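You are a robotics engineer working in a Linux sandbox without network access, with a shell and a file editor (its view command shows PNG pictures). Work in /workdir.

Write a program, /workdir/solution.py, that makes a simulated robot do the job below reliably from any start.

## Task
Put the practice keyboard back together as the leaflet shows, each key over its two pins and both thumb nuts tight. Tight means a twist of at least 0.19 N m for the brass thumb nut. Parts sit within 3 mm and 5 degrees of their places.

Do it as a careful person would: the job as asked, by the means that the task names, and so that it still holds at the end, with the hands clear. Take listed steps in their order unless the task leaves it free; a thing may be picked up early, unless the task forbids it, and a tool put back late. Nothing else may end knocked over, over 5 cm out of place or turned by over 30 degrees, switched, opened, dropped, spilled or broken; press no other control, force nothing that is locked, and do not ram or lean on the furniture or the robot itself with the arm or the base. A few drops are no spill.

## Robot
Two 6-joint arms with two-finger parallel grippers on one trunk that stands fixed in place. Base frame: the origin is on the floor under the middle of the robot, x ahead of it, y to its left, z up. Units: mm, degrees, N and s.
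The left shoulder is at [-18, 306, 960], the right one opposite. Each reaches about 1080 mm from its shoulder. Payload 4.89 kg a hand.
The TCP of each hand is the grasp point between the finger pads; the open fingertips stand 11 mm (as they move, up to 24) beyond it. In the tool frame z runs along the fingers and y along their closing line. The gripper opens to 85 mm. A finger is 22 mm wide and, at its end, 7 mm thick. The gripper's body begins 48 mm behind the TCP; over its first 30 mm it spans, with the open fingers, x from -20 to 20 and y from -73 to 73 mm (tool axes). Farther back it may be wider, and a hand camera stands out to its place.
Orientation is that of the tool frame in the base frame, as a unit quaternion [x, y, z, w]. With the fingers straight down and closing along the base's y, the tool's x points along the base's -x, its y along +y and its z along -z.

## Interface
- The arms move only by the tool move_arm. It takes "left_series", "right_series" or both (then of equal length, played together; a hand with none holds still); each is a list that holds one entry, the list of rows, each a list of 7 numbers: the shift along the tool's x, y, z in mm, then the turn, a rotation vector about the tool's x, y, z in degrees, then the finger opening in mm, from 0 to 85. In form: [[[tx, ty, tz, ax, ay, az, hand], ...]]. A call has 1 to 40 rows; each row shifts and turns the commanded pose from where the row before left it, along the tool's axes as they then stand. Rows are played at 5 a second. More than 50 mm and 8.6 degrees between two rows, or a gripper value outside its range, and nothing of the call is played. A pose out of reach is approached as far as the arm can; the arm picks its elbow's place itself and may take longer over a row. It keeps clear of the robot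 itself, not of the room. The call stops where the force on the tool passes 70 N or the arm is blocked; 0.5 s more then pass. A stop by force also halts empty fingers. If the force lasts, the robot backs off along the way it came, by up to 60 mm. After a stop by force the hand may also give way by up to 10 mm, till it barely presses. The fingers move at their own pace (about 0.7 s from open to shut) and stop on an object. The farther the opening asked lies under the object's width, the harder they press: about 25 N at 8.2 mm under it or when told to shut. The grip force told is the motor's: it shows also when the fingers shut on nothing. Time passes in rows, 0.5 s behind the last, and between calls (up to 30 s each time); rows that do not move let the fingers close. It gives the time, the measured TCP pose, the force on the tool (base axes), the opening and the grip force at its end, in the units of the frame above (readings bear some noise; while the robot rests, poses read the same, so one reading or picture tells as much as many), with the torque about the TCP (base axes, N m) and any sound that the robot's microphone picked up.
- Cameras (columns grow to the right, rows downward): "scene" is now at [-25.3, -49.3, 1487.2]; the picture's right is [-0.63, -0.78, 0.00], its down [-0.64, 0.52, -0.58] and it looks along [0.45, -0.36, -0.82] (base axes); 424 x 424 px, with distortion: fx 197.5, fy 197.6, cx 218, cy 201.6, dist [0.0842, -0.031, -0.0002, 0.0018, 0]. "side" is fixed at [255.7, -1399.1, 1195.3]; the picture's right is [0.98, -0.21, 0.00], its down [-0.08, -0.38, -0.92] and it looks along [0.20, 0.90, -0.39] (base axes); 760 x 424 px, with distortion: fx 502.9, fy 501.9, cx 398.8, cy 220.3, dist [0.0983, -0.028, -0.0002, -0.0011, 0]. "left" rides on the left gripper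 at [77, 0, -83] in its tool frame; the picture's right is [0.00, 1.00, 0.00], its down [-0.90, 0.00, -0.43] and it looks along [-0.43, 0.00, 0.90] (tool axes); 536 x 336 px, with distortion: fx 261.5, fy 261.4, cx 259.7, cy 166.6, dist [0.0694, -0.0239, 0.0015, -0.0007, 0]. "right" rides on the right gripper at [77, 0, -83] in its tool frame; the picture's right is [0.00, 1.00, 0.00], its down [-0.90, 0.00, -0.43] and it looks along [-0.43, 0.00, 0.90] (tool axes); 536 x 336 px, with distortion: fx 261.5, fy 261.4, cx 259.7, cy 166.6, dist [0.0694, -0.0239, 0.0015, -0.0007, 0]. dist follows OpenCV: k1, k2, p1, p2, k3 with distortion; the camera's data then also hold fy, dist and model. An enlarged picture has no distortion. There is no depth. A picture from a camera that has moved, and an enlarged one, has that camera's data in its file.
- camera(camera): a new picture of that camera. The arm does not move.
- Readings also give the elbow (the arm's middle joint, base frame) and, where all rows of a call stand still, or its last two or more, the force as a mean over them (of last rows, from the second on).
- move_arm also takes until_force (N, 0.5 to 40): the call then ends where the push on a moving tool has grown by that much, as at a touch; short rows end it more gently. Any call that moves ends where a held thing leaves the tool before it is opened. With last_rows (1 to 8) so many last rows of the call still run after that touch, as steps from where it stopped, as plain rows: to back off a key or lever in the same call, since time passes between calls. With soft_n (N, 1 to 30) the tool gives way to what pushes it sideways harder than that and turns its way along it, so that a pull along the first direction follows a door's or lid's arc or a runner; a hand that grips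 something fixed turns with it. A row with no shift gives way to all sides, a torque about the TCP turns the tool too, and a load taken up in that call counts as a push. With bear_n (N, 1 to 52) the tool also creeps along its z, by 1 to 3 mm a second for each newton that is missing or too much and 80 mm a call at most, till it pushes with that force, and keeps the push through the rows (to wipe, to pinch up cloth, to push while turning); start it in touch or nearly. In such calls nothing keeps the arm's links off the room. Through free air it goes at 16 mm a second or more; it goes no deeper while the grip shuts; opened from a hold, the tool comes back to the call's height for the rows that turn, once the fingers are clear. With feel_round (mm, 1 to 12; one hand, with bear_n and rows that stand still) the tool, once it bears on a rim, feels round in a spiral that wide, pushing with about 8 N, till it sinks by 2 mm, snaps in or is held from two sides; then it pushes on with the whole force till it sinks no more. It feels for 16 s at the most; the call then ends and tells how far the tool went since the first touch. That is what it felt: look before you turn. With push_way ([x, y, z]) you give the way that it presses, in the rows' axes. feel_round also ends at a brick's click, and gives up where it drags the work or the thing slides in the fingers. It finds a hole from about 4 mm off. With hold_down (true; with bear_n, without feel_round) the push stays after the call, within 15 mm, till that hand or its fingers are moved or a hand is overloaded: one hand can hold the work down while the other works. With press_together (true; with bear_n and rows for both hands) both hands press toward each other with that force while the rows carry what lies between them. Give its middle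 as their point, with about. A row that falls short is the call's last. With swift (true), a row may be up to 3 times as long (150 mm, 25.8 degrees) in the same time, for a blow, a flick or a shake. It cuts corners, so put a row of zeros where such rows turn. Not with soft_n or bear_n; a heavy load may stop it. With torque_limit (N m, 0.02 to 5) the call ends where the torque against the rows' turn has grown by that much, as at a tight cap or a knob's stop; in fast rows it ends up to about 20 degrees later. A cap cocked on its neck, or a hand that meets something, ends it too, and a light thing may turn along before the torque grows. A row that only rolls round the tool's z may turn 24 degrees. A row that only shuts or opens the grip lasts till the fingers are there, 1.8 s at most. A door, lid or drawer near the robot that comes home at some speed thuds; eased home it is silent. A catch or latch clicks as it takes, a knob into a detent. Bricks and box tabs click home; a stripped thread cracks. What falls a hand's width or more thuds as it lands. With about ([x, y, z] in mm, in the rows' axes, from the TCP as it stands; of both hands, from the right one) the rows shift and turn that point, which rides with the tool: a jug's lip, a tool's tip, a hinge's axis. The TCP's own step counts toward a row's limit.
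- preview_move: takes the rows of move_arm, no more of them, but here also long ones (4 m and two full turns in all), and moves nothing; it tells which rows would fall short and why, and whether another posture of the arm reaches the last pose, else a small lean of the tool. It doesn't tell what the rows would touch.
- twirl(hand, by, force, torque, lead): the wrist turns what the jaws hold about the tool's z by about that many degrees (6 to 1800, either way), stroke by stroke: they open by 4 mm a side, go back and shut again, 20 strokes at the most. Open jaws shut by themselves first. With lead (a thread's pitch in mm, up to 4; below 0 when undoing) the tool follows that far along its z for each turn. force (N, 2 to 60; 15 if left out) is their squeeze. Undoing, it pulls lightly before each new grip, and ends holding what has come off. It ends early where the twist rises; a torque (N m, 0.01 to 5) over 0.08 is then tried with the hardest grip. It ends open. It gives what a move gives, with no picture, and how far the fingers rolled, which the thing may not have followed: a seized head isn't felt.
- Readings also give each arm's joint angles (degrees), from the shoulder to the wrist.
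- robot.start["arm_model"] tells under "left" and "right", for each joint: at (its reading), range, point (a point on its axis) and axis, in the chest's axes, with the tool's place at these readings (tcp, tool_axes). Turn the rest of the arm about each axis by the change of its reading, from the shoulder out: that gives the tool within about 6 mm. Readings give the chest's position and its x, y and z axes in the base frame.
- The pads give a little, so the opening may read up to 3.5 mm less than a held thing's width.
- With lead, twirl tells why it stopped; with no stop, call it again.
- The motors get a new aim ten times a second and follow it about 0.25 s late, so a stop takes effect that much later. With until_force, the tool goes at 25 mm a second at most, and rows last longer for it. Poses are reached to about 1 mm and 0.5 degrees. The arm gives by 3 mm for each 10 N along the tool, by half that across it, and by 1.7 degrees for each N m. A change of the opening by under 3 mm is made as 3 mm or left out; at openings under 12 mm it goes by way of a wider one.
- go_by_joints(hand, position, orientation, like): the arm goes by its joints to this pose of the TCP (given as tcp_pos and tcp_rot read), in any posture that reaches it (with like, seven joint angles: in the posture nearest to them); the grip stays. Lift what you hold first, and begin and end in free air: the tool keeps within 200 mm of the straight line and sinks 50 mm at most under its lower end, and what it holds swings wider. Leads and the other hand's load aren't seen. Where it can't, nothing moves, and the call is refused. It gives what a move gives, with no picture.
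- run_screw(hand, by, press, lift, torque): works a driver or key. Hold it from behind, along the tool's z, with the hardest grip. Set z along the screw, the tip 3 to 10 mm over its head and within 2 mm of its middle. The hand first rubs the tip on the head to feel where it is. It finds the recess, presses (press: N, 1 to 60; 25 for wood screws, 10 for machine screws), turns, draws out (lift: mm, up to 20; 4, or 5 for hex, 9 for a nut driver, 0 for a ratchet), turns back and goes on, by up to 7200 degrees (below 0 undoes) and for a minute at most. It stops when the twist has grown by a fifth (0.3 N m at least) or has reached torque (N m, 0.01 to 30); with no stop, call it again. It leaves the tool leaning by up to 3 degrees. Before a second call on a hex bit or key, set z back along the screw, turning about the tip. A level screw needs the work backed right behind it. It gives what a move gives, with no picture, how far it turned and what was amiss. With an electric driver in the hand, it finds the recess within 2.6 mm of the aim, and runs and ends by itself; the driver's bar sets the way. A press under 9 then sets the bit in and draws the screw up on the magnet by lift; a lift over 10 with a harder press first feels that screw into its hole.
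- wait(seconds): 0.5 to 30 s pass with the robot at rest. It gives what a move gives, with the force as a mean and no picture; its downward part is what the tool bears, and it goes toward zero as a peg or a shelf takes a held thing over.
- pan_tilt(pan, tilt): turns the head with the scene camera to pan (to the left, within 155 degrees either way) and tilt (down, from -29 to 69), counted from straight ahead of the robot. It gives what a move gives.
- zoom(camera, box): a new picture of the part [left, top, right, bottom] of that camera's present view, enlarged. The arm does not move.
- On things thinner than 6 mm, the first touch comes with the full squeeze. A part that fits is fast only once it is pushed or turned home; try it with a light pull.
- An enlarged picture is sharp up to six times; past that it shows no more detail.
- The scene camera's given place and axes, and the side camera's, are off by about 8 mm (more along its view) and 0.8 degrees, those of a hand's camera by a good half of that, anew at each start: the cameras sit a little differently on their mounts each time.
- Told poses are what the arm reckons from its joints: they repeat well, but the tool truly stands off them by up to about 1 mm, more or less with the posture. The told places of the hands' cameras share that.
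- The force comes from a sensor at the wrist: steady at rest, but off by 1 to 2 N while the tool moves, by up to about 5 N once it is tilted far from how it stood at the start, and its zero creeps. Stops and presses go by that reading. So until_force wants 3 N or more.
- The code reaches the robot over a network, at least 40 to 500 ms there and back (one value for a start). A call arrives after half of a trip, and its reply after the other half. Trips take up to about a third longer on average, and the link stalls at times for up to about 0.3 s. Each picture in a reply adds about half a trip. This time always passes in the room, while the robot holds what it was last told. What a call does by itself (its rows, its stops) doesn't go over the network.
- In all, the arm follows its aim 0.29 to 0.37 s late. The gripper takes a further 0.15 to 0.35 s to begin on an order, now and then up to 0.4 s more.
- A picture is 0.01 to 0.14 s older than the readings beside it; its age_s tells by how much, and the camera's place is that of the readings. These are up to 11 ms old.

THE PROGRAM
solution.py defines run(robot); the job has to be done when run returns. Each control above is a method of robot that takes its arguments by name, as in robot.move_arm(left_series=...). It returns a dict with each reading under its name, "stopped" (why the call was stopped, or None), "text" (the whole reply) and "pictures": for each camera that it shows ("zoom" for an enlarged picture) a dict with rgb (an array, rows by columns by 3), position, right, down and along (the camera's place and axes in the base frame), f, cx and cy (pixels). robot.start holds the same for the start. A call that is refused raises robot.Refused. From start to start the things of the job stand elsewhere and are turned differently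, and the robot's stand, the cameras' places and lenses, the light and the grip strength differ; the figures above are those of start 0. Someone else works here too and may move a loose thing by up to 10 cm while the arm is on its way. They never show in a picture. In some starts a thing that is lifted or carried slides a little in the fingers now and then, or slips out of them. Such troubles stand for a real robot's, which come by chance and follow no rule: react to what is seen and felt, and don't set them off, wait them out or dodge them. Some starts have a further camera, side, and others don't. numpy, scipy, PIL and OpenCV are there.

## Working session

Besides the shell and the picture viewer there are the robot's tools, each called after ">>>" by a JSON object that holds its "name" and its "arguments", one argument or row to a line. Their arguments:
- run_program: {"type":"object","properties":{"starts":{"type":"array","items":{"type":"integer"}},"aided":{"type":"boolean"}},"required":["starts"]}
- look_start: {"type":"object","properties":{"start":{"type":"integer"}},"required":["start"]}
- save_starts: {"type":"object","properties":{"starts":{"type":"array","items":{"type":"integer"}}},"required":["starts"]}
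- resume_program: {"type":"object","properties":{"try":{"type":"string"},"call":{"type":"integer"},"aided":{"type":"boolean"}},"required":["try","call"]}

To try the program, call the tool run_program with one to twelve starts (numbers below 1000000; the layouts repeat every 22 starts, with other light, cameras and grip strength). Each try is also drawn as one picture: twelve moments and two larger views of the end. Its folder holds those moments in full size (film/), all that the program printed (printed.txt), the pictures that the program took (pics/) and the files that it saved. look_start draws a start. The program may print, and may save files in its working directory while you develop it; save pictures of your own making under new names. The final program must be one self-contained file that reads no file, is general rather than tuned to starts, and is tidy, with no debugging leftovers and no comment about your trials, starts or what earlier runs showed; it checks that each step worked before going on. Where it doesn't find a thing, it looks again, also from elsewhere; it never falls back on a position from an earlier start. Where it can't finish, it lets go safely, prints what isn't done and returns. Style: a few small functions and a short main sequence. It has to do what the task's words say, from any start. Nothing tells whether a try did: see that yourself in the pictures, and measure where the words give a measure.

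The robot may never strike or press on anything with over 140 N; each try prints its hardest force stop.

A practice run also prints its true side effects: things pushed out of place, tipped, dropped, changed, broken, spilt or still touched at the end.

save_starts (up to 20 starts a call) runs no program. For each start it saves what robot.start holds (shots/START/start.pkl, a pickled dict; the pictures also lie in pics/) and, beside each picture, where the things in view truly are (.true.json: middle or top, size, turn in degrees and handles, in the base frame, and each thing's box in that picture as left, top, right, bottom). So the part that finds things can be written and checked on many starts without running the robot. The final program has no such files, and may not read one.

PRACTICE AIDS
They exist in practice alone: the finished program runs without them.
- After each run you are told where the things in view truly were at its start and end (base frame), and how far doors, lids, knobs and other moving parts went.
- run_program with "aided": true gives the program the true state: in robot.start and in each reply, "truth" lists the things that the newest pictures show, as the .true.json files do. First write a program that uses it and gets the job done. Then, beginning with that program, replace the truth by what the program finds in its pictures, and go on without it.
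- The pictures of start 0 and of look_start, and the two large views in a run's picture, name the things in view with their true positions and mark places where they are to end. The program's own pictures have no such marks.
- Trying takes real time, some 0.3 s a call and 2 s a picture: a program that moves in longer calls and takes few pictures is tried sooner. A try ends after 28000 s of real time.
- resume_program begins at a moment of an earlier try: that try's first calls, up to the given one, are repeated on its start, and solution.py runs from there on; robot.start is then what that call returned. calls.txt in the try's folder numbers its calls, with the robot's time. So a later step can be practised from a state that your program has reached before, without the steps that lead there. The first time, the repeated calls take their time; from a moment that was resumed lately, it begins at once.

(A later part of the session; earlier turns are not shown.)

>>> {"name": "run_program", "arguments": {
  "starts": [120,121,122,123,124,125,126,127,128,129,130,131]
}}

```text
start 120: the program ran to its end; ended at 1372 s after 961 calls; force stops 0; side effects: none; picture: runs/035_start120/film.png
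truly, at the start (base frame, mm): key frame middle [453.0, -666.0, 798.0], turned 0.0 degrees; red dot key middle [340.0, -308.0, 769.0], turned -90.0 degrees; black key middle [329.0, -780.0, 775.0], turned -90.0 degrees; orange dot key middle [530.0, -364.0, 769.0], turned -90.0 degrees; black key middle [329.0, -828.0, 775.0], turned -90.0 degrees; yellow dot key middle [340.0, -196.0, 769.0], turned -90.0 degrees; green dot key middle [253.0, -546.0, 769.0], turned -164.0 degrees; black key middle [329.0, -876.0, 775.0], turned -90.0 degrees; teal dot key middle [516.0, -142.0, 760.0], turned 96.0 degrees; black key middle [329.0, -924.0, 775.0], turned -90.0 degrees; blue dot key middle [340.0, -252.0, 769.0], turned -90.0 degrees; black key middle [315.0, -981.0, 775.0], turned 69.0 degrees; purple dot key middle [530.0, -420.0, 769.0], turned -90.0 degrees; wide red dot key middle [340.0, -364.0, 769.0], turned -90.0 degrees; contact strip middle [447.0, -903.0, 764.0], turned 102.0 degrees; cheek block middle [530.0, -252.0, 776.0], turned -90.0 degrees
truly, at the end (base frame, mm): key frame middle [453.0, -665.0, 798.0], turned 0.0 degrees; red dot key middle [371.0, -663.0, 799.0], turned 0.0 degrees; black key middle [503.0, -640.0, 805.0], turned 0.0 degrees; orange dot key middle [395.0, -663.0, 799.0], turned 0.0 degrees; black key middle [450.0, -640.0, 805.0], turned 0.0 degrees; yellow dot key middle [418.0, -663.0, 799.0], turned 0.0 degrees; green dot key middle [441.0, -663.0, 799.0], turned 0.0 degrees; black key middle [380.0, -640.0, 805.0], turned 0.0 degrees; teal dot key middle [465.0, -663.0, 799.0], turned 0.0 degrees; black key middle [408.0, -640.0, 805.0], turned 0.0 degrees; blue dot key middle [488.0, -663.0, 799.0], turned 0.0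 degrees; black key middle [477.0, -640.0, 805.0], turned -1.0 degrees; purple dot key middle [512.0, -663.0, 799.0], turned 0.0 degrees; wide red dot key middle [536.0, -663.0, 799.0], turned 0.0 degrees; contact strip middle [453.0, -650.0, 782.0], turned -180.0 degrees; cheek block middle [347.0, -664.0, 794.0], turned 0.0 degrees
A thumb nut took a twist of 0.33 N m.
A thumb nut took a twist of 0.27 N m.
The keyboard is together and both thumb nuts are tight.

start 121: the program ran to its end; ended at 1442 s after 996 calls; force stops 0; side effects: none; picture: runs/035_start121/film.png
truly, at the start (base frame, mm): key frame middle [581.0, -107.0, 798.0], turned 123.0 degrees; red dot key middle [540.0, 192.0, 769.0], turned -90.0 degrees; black key middle [529.0, -280.0, 775.0], turned -90.0 degrees; orange dot key middle [730.0, 136.0, 769.0], turned -90.0 degrees; black key middle [516.0, -334.0, 775.0], turned 73.0 degrees; yellow dot key middle [540.0, 304.0, 769.0], turned -90.0 degrees; green dot key middle [540.0, 80.0, 769.0], turned -90.0 degrees; black key middle [529.0, -376.0, 775.0], turned -90.0 degrees; teal dot key middle [730.0, 192.0, 769.0], turned -90.0 degrees; black key middle [504.0, -423.0, 775.0], turned 69.0 degrees; blue dot key middle [540.0, 248.0, 769.0], turned -90.0 degrees; black key middle [551.0, -519.0, 775.0], turned -81.0 degrees; purple dot key middle [847.0, 99.0, 767.0], turned 91.0 degrees; wide red dot key middle [540.0, 136.0, 769.0], turned -90.0 degrees; contact strip middle [650.0, -390.0, 764.0], turned -90.0 degrees; cheek block middle [730.0, 248.0, 776.0], turned -90.0 degrees
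truly, at the end (base frame, mm): key frame middle [580.0, -107.0, 798.0], turned 123.0 degrees; red dot key middle [624.0, -177.0, 799.0], turned 123.0 degrees; black key middle [562.0, -124.0, 805.0], turned 123.0 degrees; orange dot key middle [611.0, -157.0, 799.0], turned 124.0 degrees; black key middle [531.0, -79.0, 805.0], turned 123.0 degrees; yellow dot key middle [598.0, -138.0, 799.0], turned 124.0 degrees; green dot key middle [585.0, -118.0, 799.0], turned 123.0 degrees; black key middle [546.0, -102.0, 805.0], turned 123.0 degrees; teal dot key middle [573.0, -98.0, 799.0], turned 124.0 degrees; black key middle [584.0, -158.0, 805.0], turned 123.0 degrees; blue dot key middle [560.0, -79.0, 799.0], turned 124.0 degrees; black key middle [599.0, -182.0, 805.0], turned 124.0 degrees; purple dot key middle [545.0, -59.0, 799.0], turned 124.0 degrees; wide red dot key middle [533.0, -39.0, 799.0], turned 123.0 degrees; contact strip middle [568.0, -115.0, 782.0], turned -56.0 degrees; cheek block middle [636.0, -197.0, 794.0], turned 124.0 degrees
A thumb nut took a twist of 0.34 N m.
A thumb nut took a twist of 0.35 N m.
The keyboard is together and both thumb nuts are tight.

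start 122: the program ran to its end; ended at 4615 s after 2566 calls; force stops 0; side effects: none; picture: runs/035_start122/film.png
truly, at the start (base frame, mm): key frame middle [656.0, -133.0, 798.0], turned -129.0 degrees; red dot key middle [458.0, 23.0, 769.0], turned -45.0 degrees; black key middle [806.0, -268.0, 775.0], turned -51.0 degrees; orange dot key middle [632.0, 117.0, 769.0], turned -45.0 degrees; black key middle [836.0, -335.0, 775.0], turned 149.0 degrees; yellow dot key middle [379.0, 102.0, 769.0], turned -45.0 degrees; green dot key middle [537.0, -57.0, 769.0], turned -45.0 degrees; black key middle [852.0, -387.0, 775.0], turned -45.0 degrees; teal dot key middle [593.0, 157.0, 769.0], turned -45.0 degrees; black key middle [886.0, -421.0, 775.0], turned -45.0 degrees; blue dot key middle [419.0, 62.0, 769.0], turned -45.0 degrees; black key middle [905.0, -518.0, 775.0], turned 95.0 degrees; purple dot key middle [717.0, 151.0, 769.0], turned -44.0 degrees; wide red dot key middle [498.0, -17.0, 769.0], turned -45.0 degrees; contact strip middle [957.0, -182.0, 764.0], turned -88.0 degrees; cheek block middle [549.0, 235.0, 776.0], turned -59.0 degrees
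truly, at the end (base frame, mm): key frame middle [656.0, -133.0, 798.0], turned -129.0 degrees; red dot key middle [458.0, 23.0, 769.0], turned -45.0 degrees; black key middle [806.0, -268.0, 775.0], turned -51.0 degrees; orange dot key middle [632.0, 117.0, 769.0], turned -45.0 degrees; black key middle [836.0, -335.0, 775.0], turned 149.0 degrees; yellow dot key middle [379.0, 102.0, 769.0], turned -45.0 degrees; green dot key middle [537.0, -57.0, 769.0], turned -45.0 degrees; black key middle [852.0, -387.0, 775.0], turned -45.0 degrees; teal dot key middle [593.0, 157.0, 769.0], turned -45.0 degrees; black key middle [886.0, -421.0, 775.0], turned -45.0 degrees; blue dot key middle [419.0, 62.0, 769.0], turned -45.0 degrees; black key middle [905.0, -518.0, 775.0], turned 95.0 degrees; purple dot key middle [717.0, 151.0, 769.0], turned -44.0 degrees; wide red dot key middle [498.0, -17.0, 769.0], turned -45.0 degrees; contact strip middle [818.0, -258.0, 796.0], turned -148.0 degrees; cheek block middle [549.0, 235.0, 776.0], turned -59.0 degrees
Mishap: the contact strip was not found.
Mishap: the contact strip was not found.
Mishap: the contact strip was not found.
Mishap: the contact strip was not found.
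Mishap: the contact strip was not found.
Mishap: the contact strip was not found.
Mishap: the contact strip was not found.
Mishap: the contact strip was not found.
Mishap: the contact strip was not found.
Mishap: the contact strip was not found.
Mishap: the contact strip was not found.
Mishap: the contact strip was not found.
Mishap: the contact strip was not found.
Not done: seating the contact strip, seating the red dot key, seating the orange dot key, seating the yellow dot key, seating the green dot key, seating the teal dot key, seating the blue dot key, seating the purple dot key, seating the wide red dot key, seating the black key, seating the black key, seating the black key, seating the black key, seating the black key, seating the cheek block, seating the cheek block, seating the rail, seating the thumb nut, seating the thumb nut, tightening a thumb nut, tightening a thumb nut.

start 123: the program ran to its end; ended at 2049 s after 1217 calls; force stops 0; side effects: none; picture: runs/035_start123/film.png
truly, at the start (base frame, mm): key frame middle [689.0, -119.0, 798.0], turned -134.0 degrees; red dot key middle [423.0, 129.0, 769.0], turned -45.0 degrees; black key middle [749.0, -213.0, 775.0], turned -45.0 degrees; orange dot key middle [597.0, 223.0, 769.0], turned -45.0 degrees; black key middle [802.0, -229.0, 775.0], turned 157.0 degrees; yellow dot key middle [344.0, 208.0, 769.0], turned -45.0 degrees; green dot key middle [524.0, -25.0, 769.0], turned -71.0 degrees; black key middle [817.0, -281.0, 775.0], turned -45.0 degrees; teal dot key middle [557.0, 263.0, 769.0], turned -45.0 degrees; black key middle [850.0, -315.0, 775.0], turned -45.0 degrees; blue dot key middle [383.0, 168.0, 769.0], turned -45.0 degrees; black key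 middle [884.0, -349.0, 775.0], turned -45.0 degrees; purple dot key middle [636.0, 184.0, 769.0], turned -45.0 degrees; wide red dot key middle [489.0, 74.0, 769.0], turned 134.0 degrees; contact strip middle [748.0, -341.0, 761.0], turned 135.0 degrees; cheek block middle [631.0, 373.0, 767.0], turned -133.0 degrees
truly, at the end (base frame, mm): key frame middle [689.0, -119.0, 798.0], turned -134.0 degrees; red dot key middle [746.0, -60.0, 799.0], turned -135.0 degrees; black key middle [672.0, -172.0, 805.0], turned -134.0 degrees; orange dot key middle [731.0, -78.0, 799.0], turned -134.0 degrees; black key middle [710.0, -134.0, 805.0], turned -134.0 degrees; yellow dot key middle [715.0, -95.0, 799.0], turned -134.0 degrees; green dot key middle [699.0, -112.0, 799.0], turned -134.0 degrees; black key middle [691.0, -153.0, 805.0], turned -134.0 degrees; teal dot key middle [682.0, -129.0, 799.0], turned -134.0 degrees; black key middle [738.0, -104.0, 805.0], turned -134.0 degrees; blue dot key middle [666.0, -145.0, 799.0], turned -134.0 degrees; black key middle [757.0, -84.0, 805.0], turned -134.0 degrees; purple dot key middle [650.0, -162.0, 799.0], turned -134.0 degrees; wide red dot key middle [634.0, -179.0, 799.0], turned -134.0 degrees; contact strip middle [700.0, -130.0, 782.0], turned -134.0 degrees; cheek block middle [616.0, -196.0, 794.0], turned -134.0 degrees
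A thumb nut took a twist of 0.30 N m.
A thumb nut took a twist of 0.29 N m.
The keyboard is together and both thumb nuts are tight.

start 124: the program ran to its end; ended at 2002 s after 1105 calls; force stops 0; side effects: none; picture: runs/035_start124/film.png
truly, at the start (base frame, mm): key frame middle [662.0, -11.0, 798.0], turned 35.0 degrees; red dot key middle [423.0, 129.0, 769.0], turned -45.0 degrees; black key middle [706.0, -151.0, 775.0], turned 139.0 degrees; orange dot key middle [597.0, 223.0, 769.0], turned -45.0 degrees; black key middle [780.0, -229.0, 775.0], turned 92.0 degrees; yellow dot key middle [288.0, 233.0, 761.0], turned -168.0 degrees; green dot key middle [502.0, 49.0, 769.0], turned -45.0 degrees; black key middle [817.0, -281.0, 775.0], turned -45.0 degrees; teal dot key middle [557.0, 263.0, 769.0], turned -45.0 degrees; black key middle [850.0, -315.0, 775.0], turned -45.0 degrees; blue dot key middle [383.0, 168.0, 769.0], turned -45.0 degrees; black key middle [884.0, -349.0, 775.0], turned -45.0 degrees; purple dot key middle [636.0, 184.0, 769.0], turned -45.0 degrees; wide red dot key middle [462.0, 89.0, 769.0], turned -45.0 degrees; contact strip middle [974.0, -279.0, 764.0], turned 124.0 degrees; cheek block middle [518.0, 303.0, 776.0], turned -45.0 degrees
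truly, at the end (base frame, mm): key frame middle [661.0, -10.0, 798.0], turned 35.0 degrees; red dot key middle [593.0, -55.0, 799.0], turned 35.0 degrees; black key middle [588.0, -31.0, 805.0], turned 35.0 degrees; orange dot key middle [612.0, -42.0, 799.0], turned 35.0 degrees; black key middle [689.0, 40.0, 805.0], turned 35.0 degrees; yellow dot key middle [631.0, -28.0, 799.0], turned 35.0 degrees; green dot key middle [650.0, -14.0, 799.0], turned 35.0 degrees; black key middle [666.0, 24.0, 805.0], turned 34.0 degrees; teal dot key middle [669.0, -2.0, 799.0], turned 34.0 degrees; black key middle [611.0, -15.0, 805.0], turned 35.0 degrees; blue dot key middle [689.0, 12.0, 799.0], turned 35.0 degrees; black key middle [644.0, 9.0, 805.0], turned 35.0 degrees; purple dot key middle [709.0, 25.0, 799.0], turned 35.0 degrees; wide red dot key middle [727.0, 38.0, 799.0], turned 35.0 degrees; contact strip middle [652.0, 2.0, 782.0], turned -145.0 degrees; cheek block middle [747.0, 53.0, 794.0], turned 35.0 degrees
Mishap: the fingers missed the wide red dot key.
Mishap: the right arm was stopped in row 5 (right hand): the held thing left the tool; the commanded pose is now the measured one.
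A thumb nut took a twist of 0.21 N m.
A thumb nut took a twist of 0.28 N m.
The keyboard is together and both thumb nuts are tight.

start 125: the program ran to its end; ended at 1704 s after 1031 calls; force stops 0; side effects: none; picture: runs/035_start125/film.png
truly, at the start (base frame, mm): key frame middle [676.0, 11.0, 798.0], turned 142.0 degrees; red dot key middle [423.0, 199.0, 769.0], turned -45.0 degrees; black key middle [749.0, -142.0, 775.0], turned -45.0 degrees; orange dot key middle [597.0, 294.0, 769.0], turned -45.0 degrees; black key middle [773.0, -171.0, 775.0], turned 129.0 degrees; yellow dot key middle [325.0, 262.0, 769.0], turned 131.0 degrees; green dot key middle [527.0, -29.0, 769.0], turned -136.0 degrees; black key middle [817.0, -210.0, 775.0], turned -45.0 degrees; teal dot key middle [557.0, 334.0, 769.0], turned -45.0 degrees; black key middle [850.0, -244.0, 775.0], turned -45.0 degrees; blue dot key middle [383.0, 239.0, 769.0], turned -45.0 degrees; black key middle [893.0, -320.0, 775.0], turned 162.0 degrees; purple dot key middle [636.0, 255.0, 769.0], turned -45.0 degrees; wide red dot key middle [462.0, 160.0, 769.0], turned -45.0 degrees; contact strip middle [912.0, -134.0, 764.0], turned -45.0 degrees; cheek block middle [571.0, 433.0, 776.0], turned 146.0 degrees
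truly, at the end (base frame, mm): key frame middle [676.0, 11.0, 798.0], turned 142.0 degrees; red dot key middle [739.0, -40.0, 799.0], turned 142.0 degrees; black key middle [641.0, 5.0, 805.0], turned 142.0 degrees; orange dot key middle [720.0, -26.0, 799.0], turned 142.0 degrees; black key middle [620.0, 23.0, 805.0], turned 142.0 degrees; yellow dot key middle [703.0, -12.0, 799.0], turned 142.0 degrees; green dot key middle [684.0, 2.0, 799.0], turned 142.0 degrees; black key middle [662.0, -12.0, 805.0], turned 142.0 degrees; teal dot key middle [665.0, 17.0, 799.0], turned 142.0 degrees; black key middle [716.0, -54.0, 805.0], turned 142.0 degrees; blue dot key middle [647.0, 31.0, 799.0], turned 142.0 degrees; black key middle [695.0, -36.0, 805.0], turned 142.0 degrees; purple dot key middle [628.0, 46.0, 799.0], turned 142.0 degrees; wide red dot key middle [609.0, 60.0, 799.0], turned 143.0 degrees; contact strip middle [666.0, 0.0, 782.0], turned -38.0 degrees; cheek block middle [590.0, 74.0, 794.0], turned 142.0 degrees
Mishap: the left arm was stopped in row 5 (left hand): the held thing left the tool; the commanded pose is now the measured one.
Mishap: the fingers missed the thumb nut.
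A thumb nut took a twist of 0.40 N m.
A thumb nut took a twist of 0.40 N m.
The keyboard is together and both thumb nuts are tight.

start 126: the program ran to its end; ended at 1693 s after 1264 calls; force stops 0; side effects: none; picture: runs/035_start126/film.png
truly, at the start (base frame, mm): key frame middle [661.0, -121.0, 798.0], turned -78.0 degrees; red dot key middle [423.0, 58.0, 769.0], turned -45.0 degrees; black key middle [749.0, -284.0, 775.0], turned -45.0 degrees; orange dot key middle [597.0, 153.0, 769.0], turned -45.0 degrees; black key middle [783.0, -318.0, 775.0], turned -45.0 degrees; yellow dot key middle [344.0, 137.0, 769.0], turned -45.0 degrees; green dot key middle [481.0, -31.0, 769.0], turned -45.0 degrees; black key middle [817.0, -352.0, 775.0], turned -45.0 degrees; teal dot key middle [620.0, 260.0, 769.0], turned 147.0 degrees; black key middle [850.0, -386.0, 775.0], turned -45.0 degrees; blue dot key middle [295.0, 166.0, 760.0], turned -47.0 degrees; black key middle [884.0, -420.0, 775.0], turned -45.0 degrees; purple dot key middle [636.0, 113.0, 769.0], turned -45.0 degrees; wide red dot key middle [462.0, 18.0, 769.0], turned -45.0 degrees; contact strip middle [901.0, -287.0, 764.0], turned 140.0 degrees; cheek block middle [518.0, 232.0, 776.0], turned -45.0 degrees
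truly, at the end (base frame, mm): key frame middle [661.0, -120.0, 798.0], turned -78.0 degrees; red dot key middle [646.0, -39.0, 799.0], turned -78.0 degrees; black key middle [696.0, -164.0, 805.0], turned -78.0 degrees; orange dot key middle [650.0, -63.0, 799.0], turned -78.0 degrees; black key middle [670.0, -43.0, 805.0], turned -77.0 degrees; yellow dot key middle [656.0, -85.0, 799.0], turned -78.0 degrees; green dot key middle [662.0, -108.0, 799.0], turned -78.0 degrees; black key middle [676.0, -71.0, 805.0], turned -78.0 degrees; teal dot key middle [667.0, -131.0, 799.0], turned -78.0 degrees; black key middle [686.0, -112.0, 805.0], turned -78.0 degrees; blue dot key middle [672.0, -154.0, 799.0], turned -78.0 degrees; black key middle [692.0, -137.0, 805.0], turned -78.0 degrees; purple dot key middle [676.0, -177.0, 799.0], turned -78.0 degrees; wide red dot key middle [680.0, -200.0, 799.0], turned -78.0 degrees; contact strip middle [676.0, -116.0, 782.0], turned -78.0 degrees; cheek block middle [640.0, -16.0, 794.0], turned -78.0 degrees
A thumb nut took a twist of 0.33 N m.
A thumb nut took a twist of 0.41 N m.
The keyboard is together and both thumb nuts are tight.

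start 127: the program ran to its end; ended at 1356 s after 936 calls; force stops 0; side effects: none; picture: runs/035_start127/film.png
truly, at the start (base frame, mm): key frame middle [433.0, -550.0, 798.0], turned -90.0 degrees; red dot key middle [340.0, -258.0, 769.0], turned -90.0 degrees; black key middle [309.0, -731.0, 775.0], turned 88.0 degrees; orange dot key middle [530.0, -314.0, 769.0], turned -90.0 degrees; black key middle [329.0, -778.0, 775.0], turned -90.0 degrees; yellow dot key middle [340.0, -146.0, 769.0], turned -90.0 degrees; green dot key middle [340.0, -370.0, 769.0], turned -90.0 degrees; black key middle [329.0, -826.0, 775.0], turned -90.0 degrees; teal dot key middle [530.0, -258.0, 769.0], turned -90.0 degrees; black key middle [329.0, -874.0, 775.0], turned -90.0 degrees; blue dot key middle [340.0, -202.0, 769.0], turned -90.0 degrees; black key middle [401.0, -1022.0, 756.0], turned 94.0 degrees; purple dot key middle [530.0, -370.0, 769.0], turned -90.0 degrees; wide red dot key middle [340.0, -314.0, 769.0], turned -90.0 degrees; contact strip middle [450.0, -840.0, 764.0], turned -90.0 degrees; cheek block middle [530.0, -202.0, 776.0], turned -90.0 degrees
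truly, at the end (base frame, mm): key frame middle [433.0, -549.0, 798.0], turned -90.0 degrees; red dot key middle [435.0, -467.0, 799.0], turned -90.0 degrees; black key middle [459.0, -476.0, 805.0], turned -89.0 degrees; orange dot key middle [435.0, -490.0, 799.0], turned -90.0 degrees; black key middle [458.0, -545.0, 805.0], turned -90.0 degrees; yellow dot key middle [435.0, -514.0, 799.0], turned -89.0 degrees; green dot key middle [435.0, -537.0, 799.0], turned -90.0 degrees; black key middle [458.0, -504.0, 805.0], turned -90.0 degrees; teal dot key middle [435.0, -560.0, 799.0], turned -90.0 degrees; black key middle [458.0, -572.0, 805.0], turned -90.0 degrees; blue dot key middle [436.0, -584.0, 799.0], turned -90.0 degrees; black key middle [459.0, -599.0, 805.0], turned -90.0 degrees; purple dot key middle [436.0, -608.0, 799.0], turned -90.0 degrees; wide red dot key middle [435.0, -631.0, 799.0], turned -89.0 degrees; contact strip middle [448.0, -549.0, 782.0], turned -90.0 degrees; cheek block middle [436.0, -443.0, 794.0], turned -90.0 degrees
A thumb nut took a twist of 0.31 N m.
A thumb nut took a twist of 0.47 N m.
The keyboard is together and both thumb nuts are tight.

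start 128: the program ran to its end; ended at 1635 s after 957 calls; force stops 0; side effects: none; picture: runs/035_start128/film.png
truly, at the start (base frame, mm): key frame middle [660.0, -38.0, 798.0], turned 105.0 degrees; red dot key middle [423.0, 129.0, 769.0], turned -45.0 degrees; black key middle [749.0, -213.0, 775.0], turned -45.0 degrees; orange dot key middle [597.0, 223.0, 769.0], turned -45.0 degrees; black key middle [783.0, -247.0, 775.0], turned -45.0 degrees; yellow dot key middle [344.0, 208.0, 769.0], turned -45.0 degrees; green dot key middle [502.0, 49.0, 769.0], turned -45.0 degrees; black key middle [817.0, -281.0, 775.0], turned -45.0 degrees; teal dot key middle [557.0, 263.0, 769.0], turned -45.0 degrees; black key middle [850.0, -315.0, 775.0], turned -45.0 degrees; blue dot key middle [383.0, 168.0, 769.0], turned -45.0 degrees; black key middle [933.0, -351.0, 775.0], turned 57.0 degrees; purple dot key middle [636.0, 184.0, 769.0], turned -45.0 degrees; wide red dot key middle [462.0, 89.0, 769.0], turned -45.0 degrees; contact strip middle [912.0, -205.0, 764.0], turned -45.0 degrees; cheek block middle [518.0, 303.0, 776.0], turned -45.0 degrees
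truly, at the end (base frame, mm): key frame middle [659.0, -38.0, 798.0], turned 105.0 degrees; red dot key middle [678.0, -118.0, 799.0], turned 105.0 degrees; black key middle [653.0, -115.0, 805.0], turned 106.0 degrees; orange dot key middle [672.0, -95.0, 799.0], turned 105.0 degrees; black key middle [636.0, -48.0, 805.0], turned 105.0 degrees; yellow dot key middle [666.0, -73.0, 799.0], turned 105.0 degrees; green dot key middle [659.0, -50.0, 799.0], turned 105.0 degrees; black key middle [646.0, -88.0, 805.0], turned 106.0 degrees; teal dot key middle [654.0, -28.0, 799.0], turned 105.0 degrees; black key middle [622.0, 3.0, 805.0], turned 105.0 degrees; blue dot key middle [648.0, -5.0, 799.0], turned 105.0 degrees; black key middle [629.0, -22.0, 805.0], turned 105.0 degrees; purple dot key middle [641.0, 18.0, 799.0], turned 105.0 degrees; wide red dot key middle [636.0, 40.0, 799.0], turned 105.0 degrees; contact strip middle [645.0, -42.0, 782.0], turned 105.0 degrees; cheek block middle [684.0, -142.0, 794.0], turned 105.0 degrees
A thumb nut took a twist of 0.29 N m.
A thumb nut took a twist of 0.27 N m.
The keyboard is together and both thumb nuts are tight.

start 129: the program ran to its end; ended at 1514 s after 823 calls; force stops 0; side effects: none; picture: runs/035_start129/film.png
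truly, at the start (base frame, mm): key frame middle [433.0, -600.0, 798.0], turned -90.0 degrees; red dot key middle [340.0, -308.0, 769.0], turned -90.0 degrees; black key middle [329.0, -780.0, 775.0], turned -90.0 degrees; orange dot key middle [663.0, -357.0, 766.0], turned -80.0 degrees; black key middle [329.0, -828.0, 775.0], turned -90.0 degrees; yellow dot key middle [340.0, -196.0, 769.0], turned -90.0 degrees; green dot key middle [332.0, -243.0, 769.0], turned -90.0 degrees; black key middle [350.0, -892.0, 775.0], turned -87.0 degrees; teal dot key middle [530.0, -308.0, 769.0], turned -90.0 degrees; black key middle [329.0, -924.0, 775.0], turned -90.0 degrees; blue dot key middle [278.0, -554.0, 769.0], turned -11.0 degrees; black key middle [379.0, -1002.0, 775.0], turned 162.0 degrees; purple dot key middle [530.0, -420.0, 769.0], turned -90.0 degrees; wide red dot key middle [340.0, -364.0, 769.0], turned -90.0 degrees; contact strip middle [450.0, -890.0, 764.0], turned -90.0 degrees; cheek block middle [530.0, -252.0, 776.0], turned -90.0 degrees
truly, at the end (base frame, mm): key frame middle [434.0, -600.0, 798.0], turned -90.0 degrees; red dot key middle [435.0, -517.0, 799.0], turned -90.0 degrees; black key middle [458.0, -527.0, 805.0], turned -90.0 degrees; orange dot key middle [435.0, -541.0, 799.0], turned -90.0 degrees; black key middle [459.0, -555.0, 805.0], turned -90.0 degrees; yellow dot key middle [435.0, -564.0, 799.0], turned -89.0 degrees; green dot key middle [436.0, -588.0, 799.0], turned -90.0 degrees; black key middle [459.0, -650.0, 805.0], turned -90.0 degrees; teal dot key middle [436.0, -611.0, 799.0], turned -90.0 degrees; black key middle [459.0, -623.0, 805.0], turned -90.0 degrees; blue dot key middle [437.0, -635.0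, 799.0], turned -90.0 degrees; black key middle [459.0, -596.0, 805.0], turned -89.0 degrees; purple dot key middle [436.0, -658.0, 799.0], turned -90.0 degrees; wide red dot key middle [436.0, -682.0, 799.0], turned -89.0 degrees; contact strip middle [449.0, -600.0, 782.0], turned -90.0 degrees; cheek block middle [436.0, -493.0, 794.0], turned -90.0 degrees
A thumb nut took a twist of 0.39 N m.
A thumb nut took a twist of 0.38 N m.
The keyboard is together and both thumb nuts are tight.

start 130: the program ran to its end; ended at 1765 s after 1231 calls; force stops 0; side effects: none; picture: runs/035_start130/film.png
truly, at the start (base frame, mm): key frame middle [433.0, -100.0, 798.0], turned -90.0 degrees; red dot key middle [340.0, 192.0, 769.0], turned -90.0 degrees; black key middle [329.0, -280.0, 775.0], turned -90.0 degrees; orange dot key middle [530.0, 136.0, 769.0], turned -90.0 degrees; black key middle [329.0, -328.0, 775.0], turned -90.0 degrees; yellow dot key middle [340.0, 304.0, 769.0], turned -90.0 degrees; green dot key middle [289.0, 7.0, 769.0], turned 2.0 degrees; black key middle [335.0, -386.0, 775.0], turned 85.0 degrees; teal dot key middle [586.0, 358.0, 760.0], turned 92.0 degrees; black key middle [309.0, -435.0, 775.0], turned 80.0 degrees; blue dot key middle [340.0, 248.0, 769.0], turned -90.0 degrees; black key middle [329.0, -472.0, 775.0], turned -90.0 degrees; purple dot key middle [620.0, 89.0, 769.0], turned -87.0 degrees; wide red dot key middle [340.0, 136.0, 769.0], turned -90.0 degrees; contact strip middle [438.0, -347.0, 764.0], turned -76.0 degrees; cheek block middle [530.0, 248.0, 776.0], turned -90.0 degrees
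truly, at the end (base frame, mm): key frame middle [433.0, -100.0, 798.0], turned -90.0 degrees; red dot key middle [434.0, -18.0, 799.0], turned -90.0 degrees; black key middle [458.0, -150.0, 805.0], turned -90.0 degrees; orange dot key middle [434.0, -41.0, 799.0], turned -90.0 degrees; black key middle [458.0, -55.0, 805.0], turned -90.0 degrees; yellow dot key middle [434.0, -64.0, 799.0], turned -90.0 degrees; green dot key middle [435.0, -87.0, 799.0], turned -90.0 degrees; black key middle [459.0, -27.0, 805.0], turned -90.0 degrees; teal dot key middle [435.0, -111.0, 799.0], turned -90.0 degrees; black key middle [459.0, -123.0, 805.0], turned -90.0 degrees; blue dot key middle [435.0, -134.0, 799.0], turned -90.0 degrees; black key middle [459.0, -96.0, 805.0], turned -90.0 degrees; purple dot key middle [435.0, -158.0, 799.0], turned -90.0 degrees; wide red dot key middle [435.0, -182.0, 799.0], turned -90.0 degrees; contact strip middle [448.0, -100.0, 782.0], turned 90.0 degrees; cheek block middle [435.0, 7.0, 794.0], turned -90.0 degrees
Mishap: the right arm was stopped in row 5 (right hand): the held thing left the tool; the commanded pose is now the measured one.
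Mishap: the right arm was stopped in row 5 (right hand): the held thing left the tool; the commanded pose is now the measured one.
Mishap: the left arm fell short of its goal.
Mishap: the rail could not be lined up.
A thumb nut took a twist of 0.32 N m.
A thumb nut took a twist of 0.28 N m.
The keyboard is together and both thumb nuts are tight.

start 131: the program ran to its end; ended at 1958 s after 1137 calls; force stops 0; side effects: none; picture: runs/035_start131/film.png
truly, at the start (base frame, mm): key frame middle [677.0, -243.0, 798.0], turned -42.0 degrees; red dot key middle [458.0, -48.0, 769.0], turned -45.0 degrees; black key middle [885.0, -254.0, 775.0], turned -132.0 degrees; orange dot key middle [632.0, 47.0, 769.0], turned -45.0 degrees; black key middle [818.0, -424.0, 775.0], turned -45.0 degrees; yellow dot key middle [379.0, 31.0, 769.0], turned -45.0 degrees; green dot key middle [537.0, -127.0, 769.0], turned -45.0 degrees; black key middle [852.0, -458.0, 775.0], turned -45.0 degrees; teal dot key middle [704.0, 168.0, 766.0], turned -45.0 degrees; black key middle [886.0, -492.0, 775.0], turned -45.0 degrees; blue dot key middle [419.0, -8.0, 769.0], turned -45.0 degrees; black key middle [920.0, -526.0, 775.0], turned -45.0 degrees; purple dot key middle [672.0, 7.0, 769.0], turned -45.0 degrees; wide red dot key middle [498.0, -88.0, 769.0], turned -45.0 degrees; contact strip middle [948.0, -382.0, 764.0], turned -45.0 degrees; cheek block middle [637.0, 196.0, 775.0], turned 111.0 degrees
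truly, at the end (base frame, mm): key frame middle [678.0, -243.0, 798.0], turned -42.0 degrees; red dot key middle [618.0, -186.0, 799.0], turned -42.0 degrees; black key middle [641.0, -175.0, 805.0], turned -42.0 degrees; orange dot key middle [636.0, -202.0, 799.0], turned -42.0 degrees; black key middle [692.0, -221.0, 805.0], turned -42.0 degrees; yellow dot key middle [653.0, -217.0, 799.0], turned -42.0 degrees; green dot key middle [671.0, -233.0, 799.0], turned -42.0 degrees; black key middle [661.0, -194.0, 805.0], turned -42.0 degrees; teal dot key middle [688.0, -249.0, 799.0], turned -42.0 degrees; black key middle [712.0, -239.0, 805.0], turned -42.0 degrees; blue dot key middle [705.0, -265.0, 799.0], turned -42.0 degrees; black key middle [732.0, -257.0, 805.0], turned -42.0 degrees; purple dot key middle [723.0, -280.0, 799.0], turned -42.0 degrees; wide red dot key middle [740.0, -296.0, 799.0], turned -42.0 degrees; contact strip middle [688.0, -232.0, 782.0], turned -42.0 degrees; cheek block middle [758.0, -312.0, 794.0], turned -42.0 degrees
Mishap: the black key does not go over its pins.
A thumb nut took a twist of 0.30 N m.
A thumb nut took a twist of 0.36 N m.
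The keyboard is together and both thumb nuts are tight.
```

```bash
cd /workdir; cp solution.py bak/solution_035.py; ls runs/035_start122 runs/035_start122/film; ls runs/035_start122/pics | wc -l; python - <<'EOF'
from PIL import Image, ImageDraw
import glob
ims=[]
for s in range(120,132):
    im=Image.open(f'/workdir/runs/035_start{s}/film.png').convert('RGB')
    c=im.crop((640,600,1280,im.size[1])).resize((512,320))
    ImageDraw.Draw(c).text((5,300),str(s),fill=(255,0,0))
    ims.append(c)
print(im.size)
m=Image.new('RGB',(512*3,320*4))
for k,c in enumerate(ims): m.paste(c,(k%3*512,k//3*320))
m.save('/workdir/view/m035.png')
EOF
```

```text
runs/035_start122:
calls.txt
film
film.png
pics
printed.txt
solution.py

runs/035_start122/film:
00_0s.png
01_72s.png
02_194s.png
03_491s.png
04_847s.png
05_1180s.png
06_1616s.png
07_2212s.png
08_2873s.png
09_3534s.png
10_4134s.png
11_4615s.png
1588
(1280, 1000)
```

View /workdir/view/m035.png

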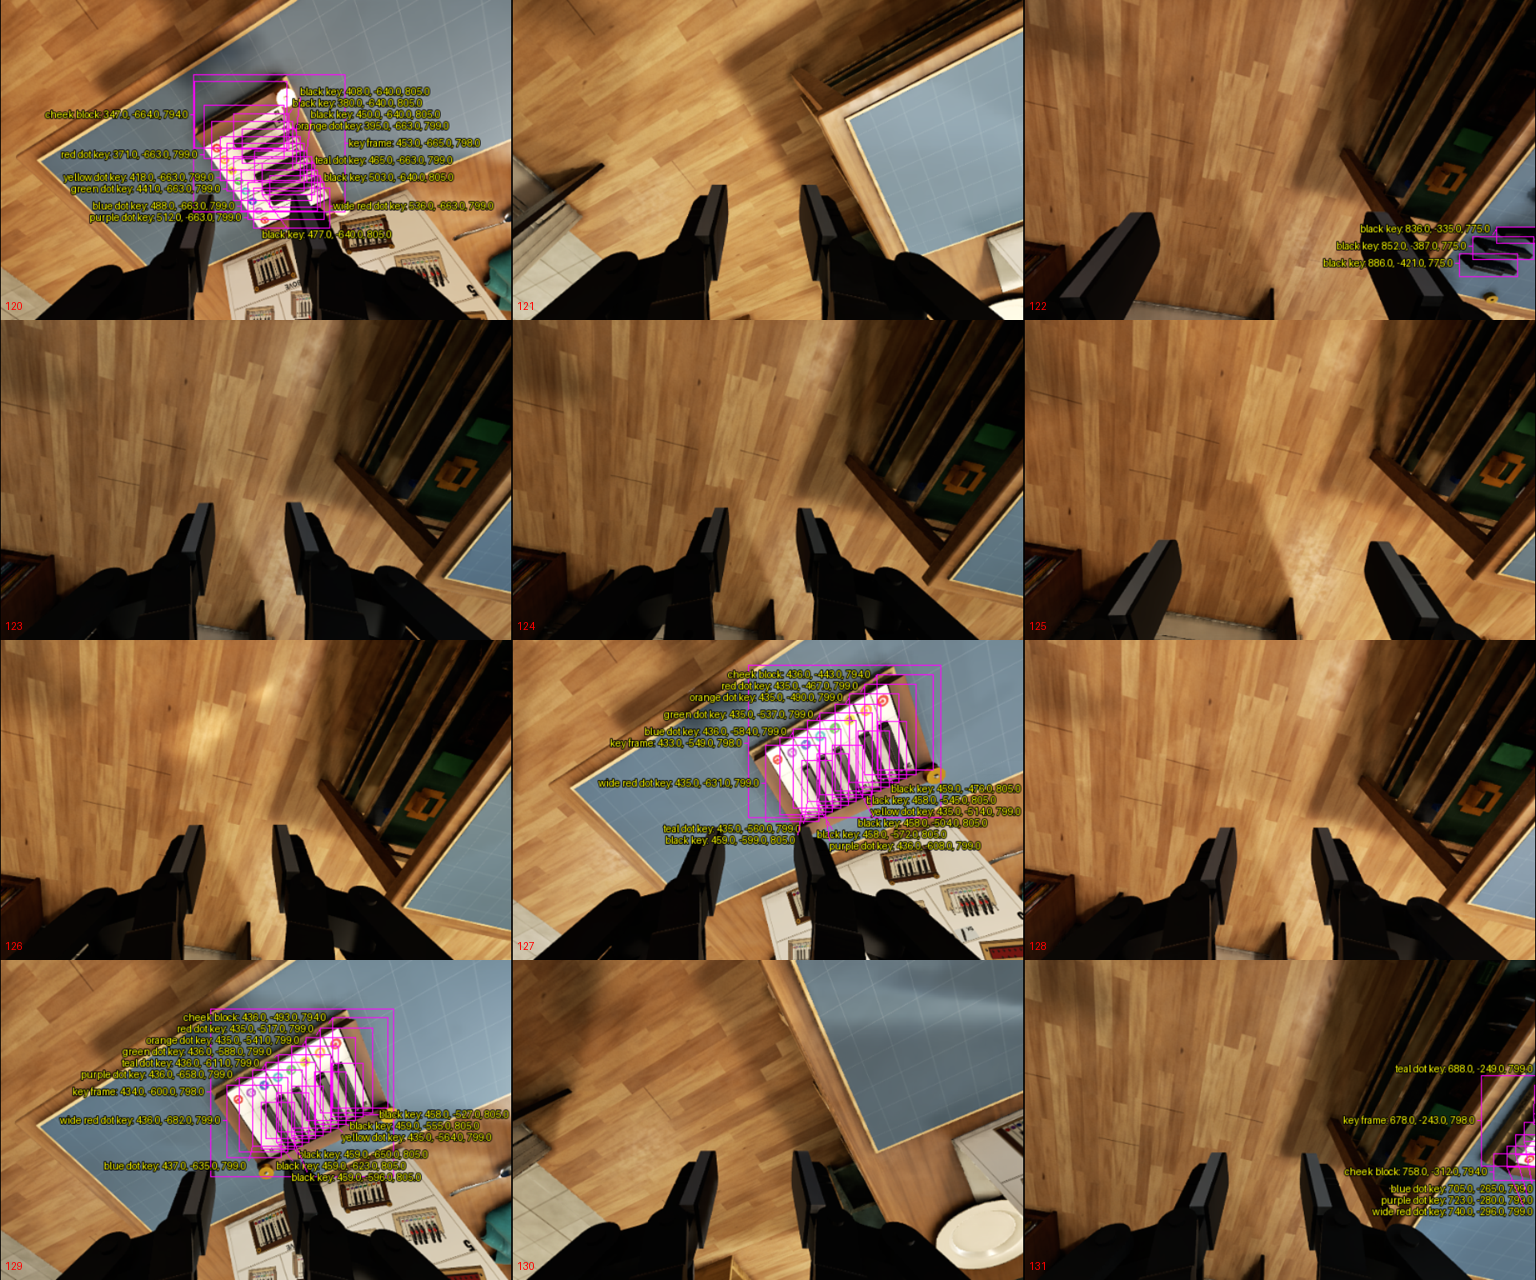

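View /workdir/runs/035_start122/film.png

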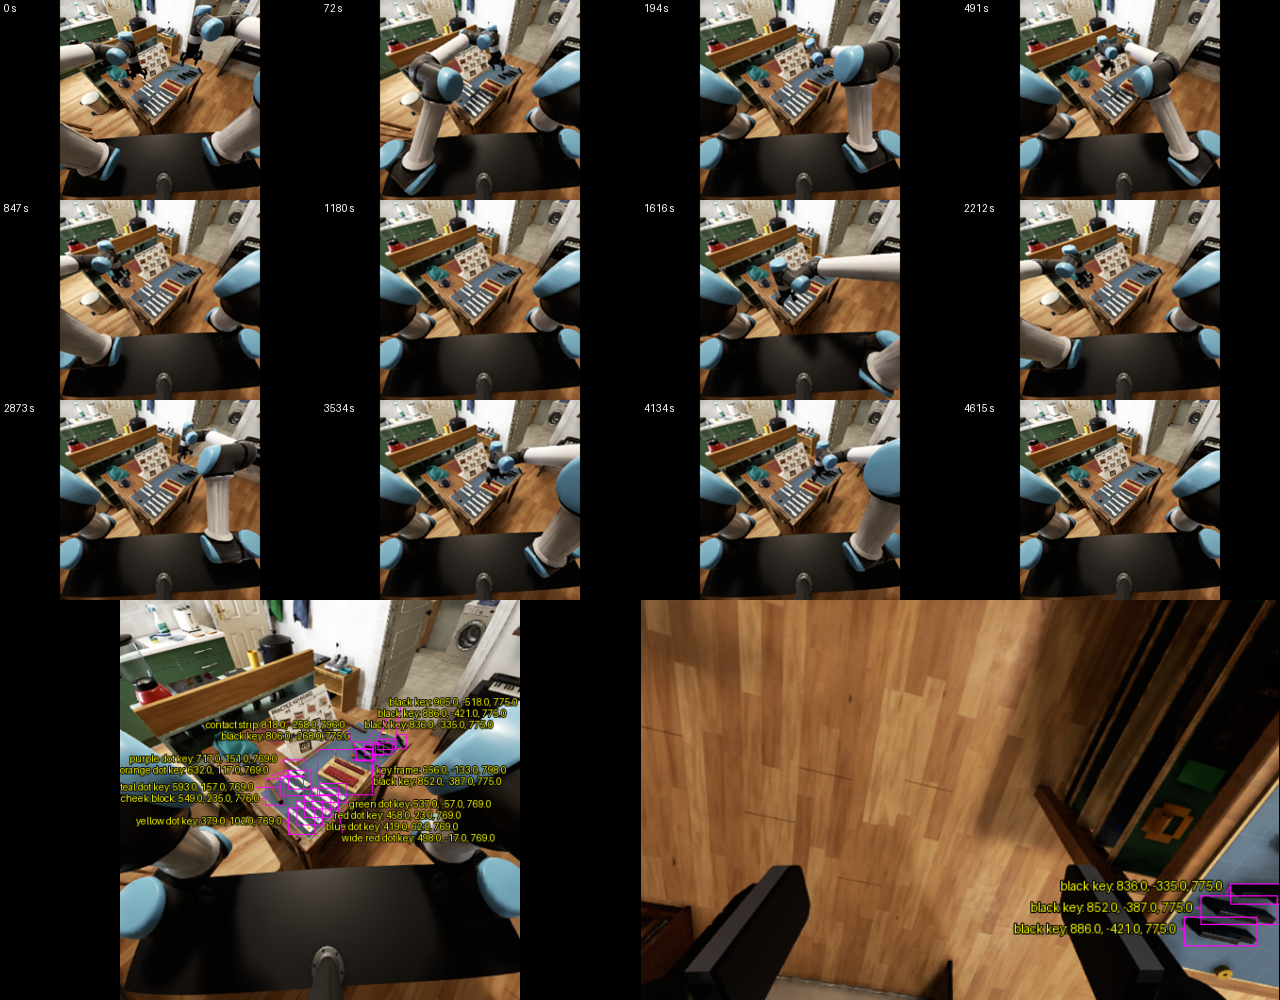

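```bash
cd /workdir && grep -v preview runs/035_start122/calls.txt | sed -n 1,140p | cut -c1-150; ls runs/035_start122/pics | grep png | head -70 | tr '\n' ' '
```

```text
2 1.9 s move_arm
3 6.2 s move_arm
4 9.9 s move_arm
5 10.4 s zoom
7 13.8 s move_arm
8 14.3 s zoom
10 17.5 s move_arm
11 18.0 s zoom
13 21.4 s move_arm
14 21.9 s zoom
16 25.4 s move_arm
17 25.9 s zoom
19 29.6 s move_arm
20 30.0 s zoom
22 33.5 s move_arm
23 34.0 s zoom
25 37.7 s move_arm
26 38.2 s zoom
28 41.7 s move_arm
29 42.1 s zoom
31 44.2 s move_arm
32 49.5 s move_arm
33 53.1 s move_arm
34 53.6 s zoom
36 60.9 s move_arm
37 61.4 s zoom
39 65.6 s move_arm
40 66.1 s zoom
42 69.2 s move_arm
43 69.7 s zoom
45 72.5 s move_arm
46 73.0 s zoom
48 76.4 s move_arm
49 77.0 s zoom
51 81.2 s move_arm
52 81.7 s zoom
54 87.4 s move_arm
55 93.4 s move_arm
56 98.1 s move_arm
57 98.6 s zoom
59 102.8 s move_arm
60 103.4 s zoom
62 106.8 s move_arm
63 107.4 s zoom
65 110.4 s move_arm
66 110.9 s zoom
68 114.4 s move_arm
69 114.9 s zoom
71 119.1 s move_arm
72 119.6 s zoom
74 153.7 s move_arm
75 154.2 s zoom
77 156.9 s move_arm
78 157.4 s zoom
80 165.0 s move_arm
81 166.9 s move_arm
82 167.4 s zoom
83 169.2 s move_arm
84 172.1 s move_arm
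85 173.9 s move_arm
86 176.0 s move_arm
88 179.3 s move_arm
89 183.8 s move_arm
90 185.9 s move_arm
91 187.9 s move_arm
93 194.4 s move_arm
94 194.9 s zoom
96 198.5 s move_arm
97 199.0 s zoom
99 202.5 s move_arm
100 203.1 s zoom
102 205.9 s move_arm
103 206.3 s zoom
105 209.3 s move_arm
106 209.8 s zoom
108 216.2 s move_arm
109 216.8 s zoom
111 220.2 s move_arm
112 220.7 s zoom
114 223.8 s move_arm
115 224.3 s zoom
117 227.8 s move_arm
118 228.3 s zoom
120 231.5 s move_arm
121 232.0 s zoom
123 235.5 s move_arm
124 236.0 s zoom
126 239.1 s move_arm
127 239.6 s zoom
129 243.3 s move_arm
130 243.8 s zoom
132 247.0 s move_arm
133 247.5 s zoom
135 251.2 s move_arm
136 251.7 s zoom
138 255.5 s move_arm
139 256.0 s zoom
141 258.1 s move_arm
142 263.5 s move_arm
143 267.2 s move_arm
144 267.8 s zoom
146 284.1 s move_arm
147 287.8 s move_arm
148 292.4 s move_arm
149 292.9 s zoom
151 296.6 s move_arm
152 297.1 s zoom
154 300.7 s move_arm
155 301.2 s zoom
157 304.0 s move_arm
158 304.5 s zoom
160 307.4 s move_arm
161 307.9 s zoom
163 314.7 s move_arm
164 315.2 s zoom
166 318.7 s move_arm
167 319.2 s zoom
169 322.1 s move_arm
170 322.6 s zoom
172 326.1 s move_arm
173 326.6 s zoom
175 329.6 s move_arm
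176 330.1 s zoom
178 333.7 s move_arm
179 334.2 s zoom
181 337.2 s move_arm
182 337.7 s zoom
184 341.3 s move_arm
185 341.8 s zoom
187 344.8 s move_arm
188 345.3 s zoom
190 349.0 s move_arm
191 349.5 s zoom
193 352.6 s move_arm
194 353.1 s zoom
196 356.8 s move_arm
197 357.3 s zoom
199 360.4 s move_arm
200 360.9 s zoom
202 363.1 s move_arm
000_left.png 000_right.png 000_scene.png 000_side.png 006_zoom.png 010_zoom.png 013_zoom.png 017_zoom.png 020_zoom.png 024_zoom.png 028_zoom.png 031_zoom.png 035_zoom.png 042_zoom.png 047_zoom.png 050_zoom.png 054_zoom.png 058_zoom.png 061_zoom.png 065_zoom.png 072_zoom.png 076_zoom.png 080_zoom.png 084_zoom.png 087_zoom.png 091_zoom.png 095_zoom.png 098_zoom.png 1001_zoom.png 1004_zoom.png 1007_zoom.png 1010_zoom.png 1015_zoom.png 1020_zoom.png 1023_zoom.png 1026_zoom.png 1029_zoom.png 1032_zoom.png 1036_zoom.png 1039_zoom.png 103_zoom.png 1044_zoom.png 1047_zoom.png 1050_zoom.png 1053_zoom.png 1056_zoom.png 1059_zoom.png 1062_zoom.png 1065_zoom.png 1068_zoom.png 1071_zoom.png 1074_zoom.png 1077_zoom.png 1080_zoom.png 1083_zoom.png 1086_zoom.png 1089_zoom.png 1092_zoom.png 1098_zoom.png 1101_zoom.png 1106_zoom.png 1109_zoom.png 1112_zoom.png 1115_zoom.png 1118_zoom.png 1121_zoom.png 1124_zoom.png 1127_zoom.png 1130_zoom.png 1133_zoom.png 
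```

```bash
cd /workdir && mkdir -p keep035 && python - <<'EOF'
from PIL import Image, ImageDraw
import glob,re,os,shutil
ims=[]
for s in [120,121,123,124,125,126,127,128,129,130,131]:
    fs=sorted(glob.glob(f'/workdir/runs/035_start{s}/pics/*zoom*.png'),key=lambda f:int(re.findall(r'\d+',os.path.basename(f))[0]))
    print(s,len(fs),os.path.basename(fs[-1]) if fs else None)
    im=Image.open(fs[-1]).convert('RGB'); shutil.copy(fs[-1],f'keep035/{s}_last.png')
    c=im.resize((536,336)); ImageDraw.Draw(c).text((5,5),str(s),fill=(255,0,0)); ims.append(c)
m=Image.new('RGB',(536*3,336*4))
for k,c in enumerate(ims): m.paste(c,(k%3*536,k//3*336))
m.save('/workdir/view/m035b.png')
EOF
```

```text
120 187 1002_zoom.png
121 191 1036_zoom.png
123 203 1265_zoom.png
124 204 1157_zoom.png
125 209 1077_zoom.png
126 205 1312_zoom.png
127 181 983_zoom.png
128 180 1003_zoom.png
129 180 870_zoom.png
130 229 1277_zoom.png
131 210 1192_zoom.png
```

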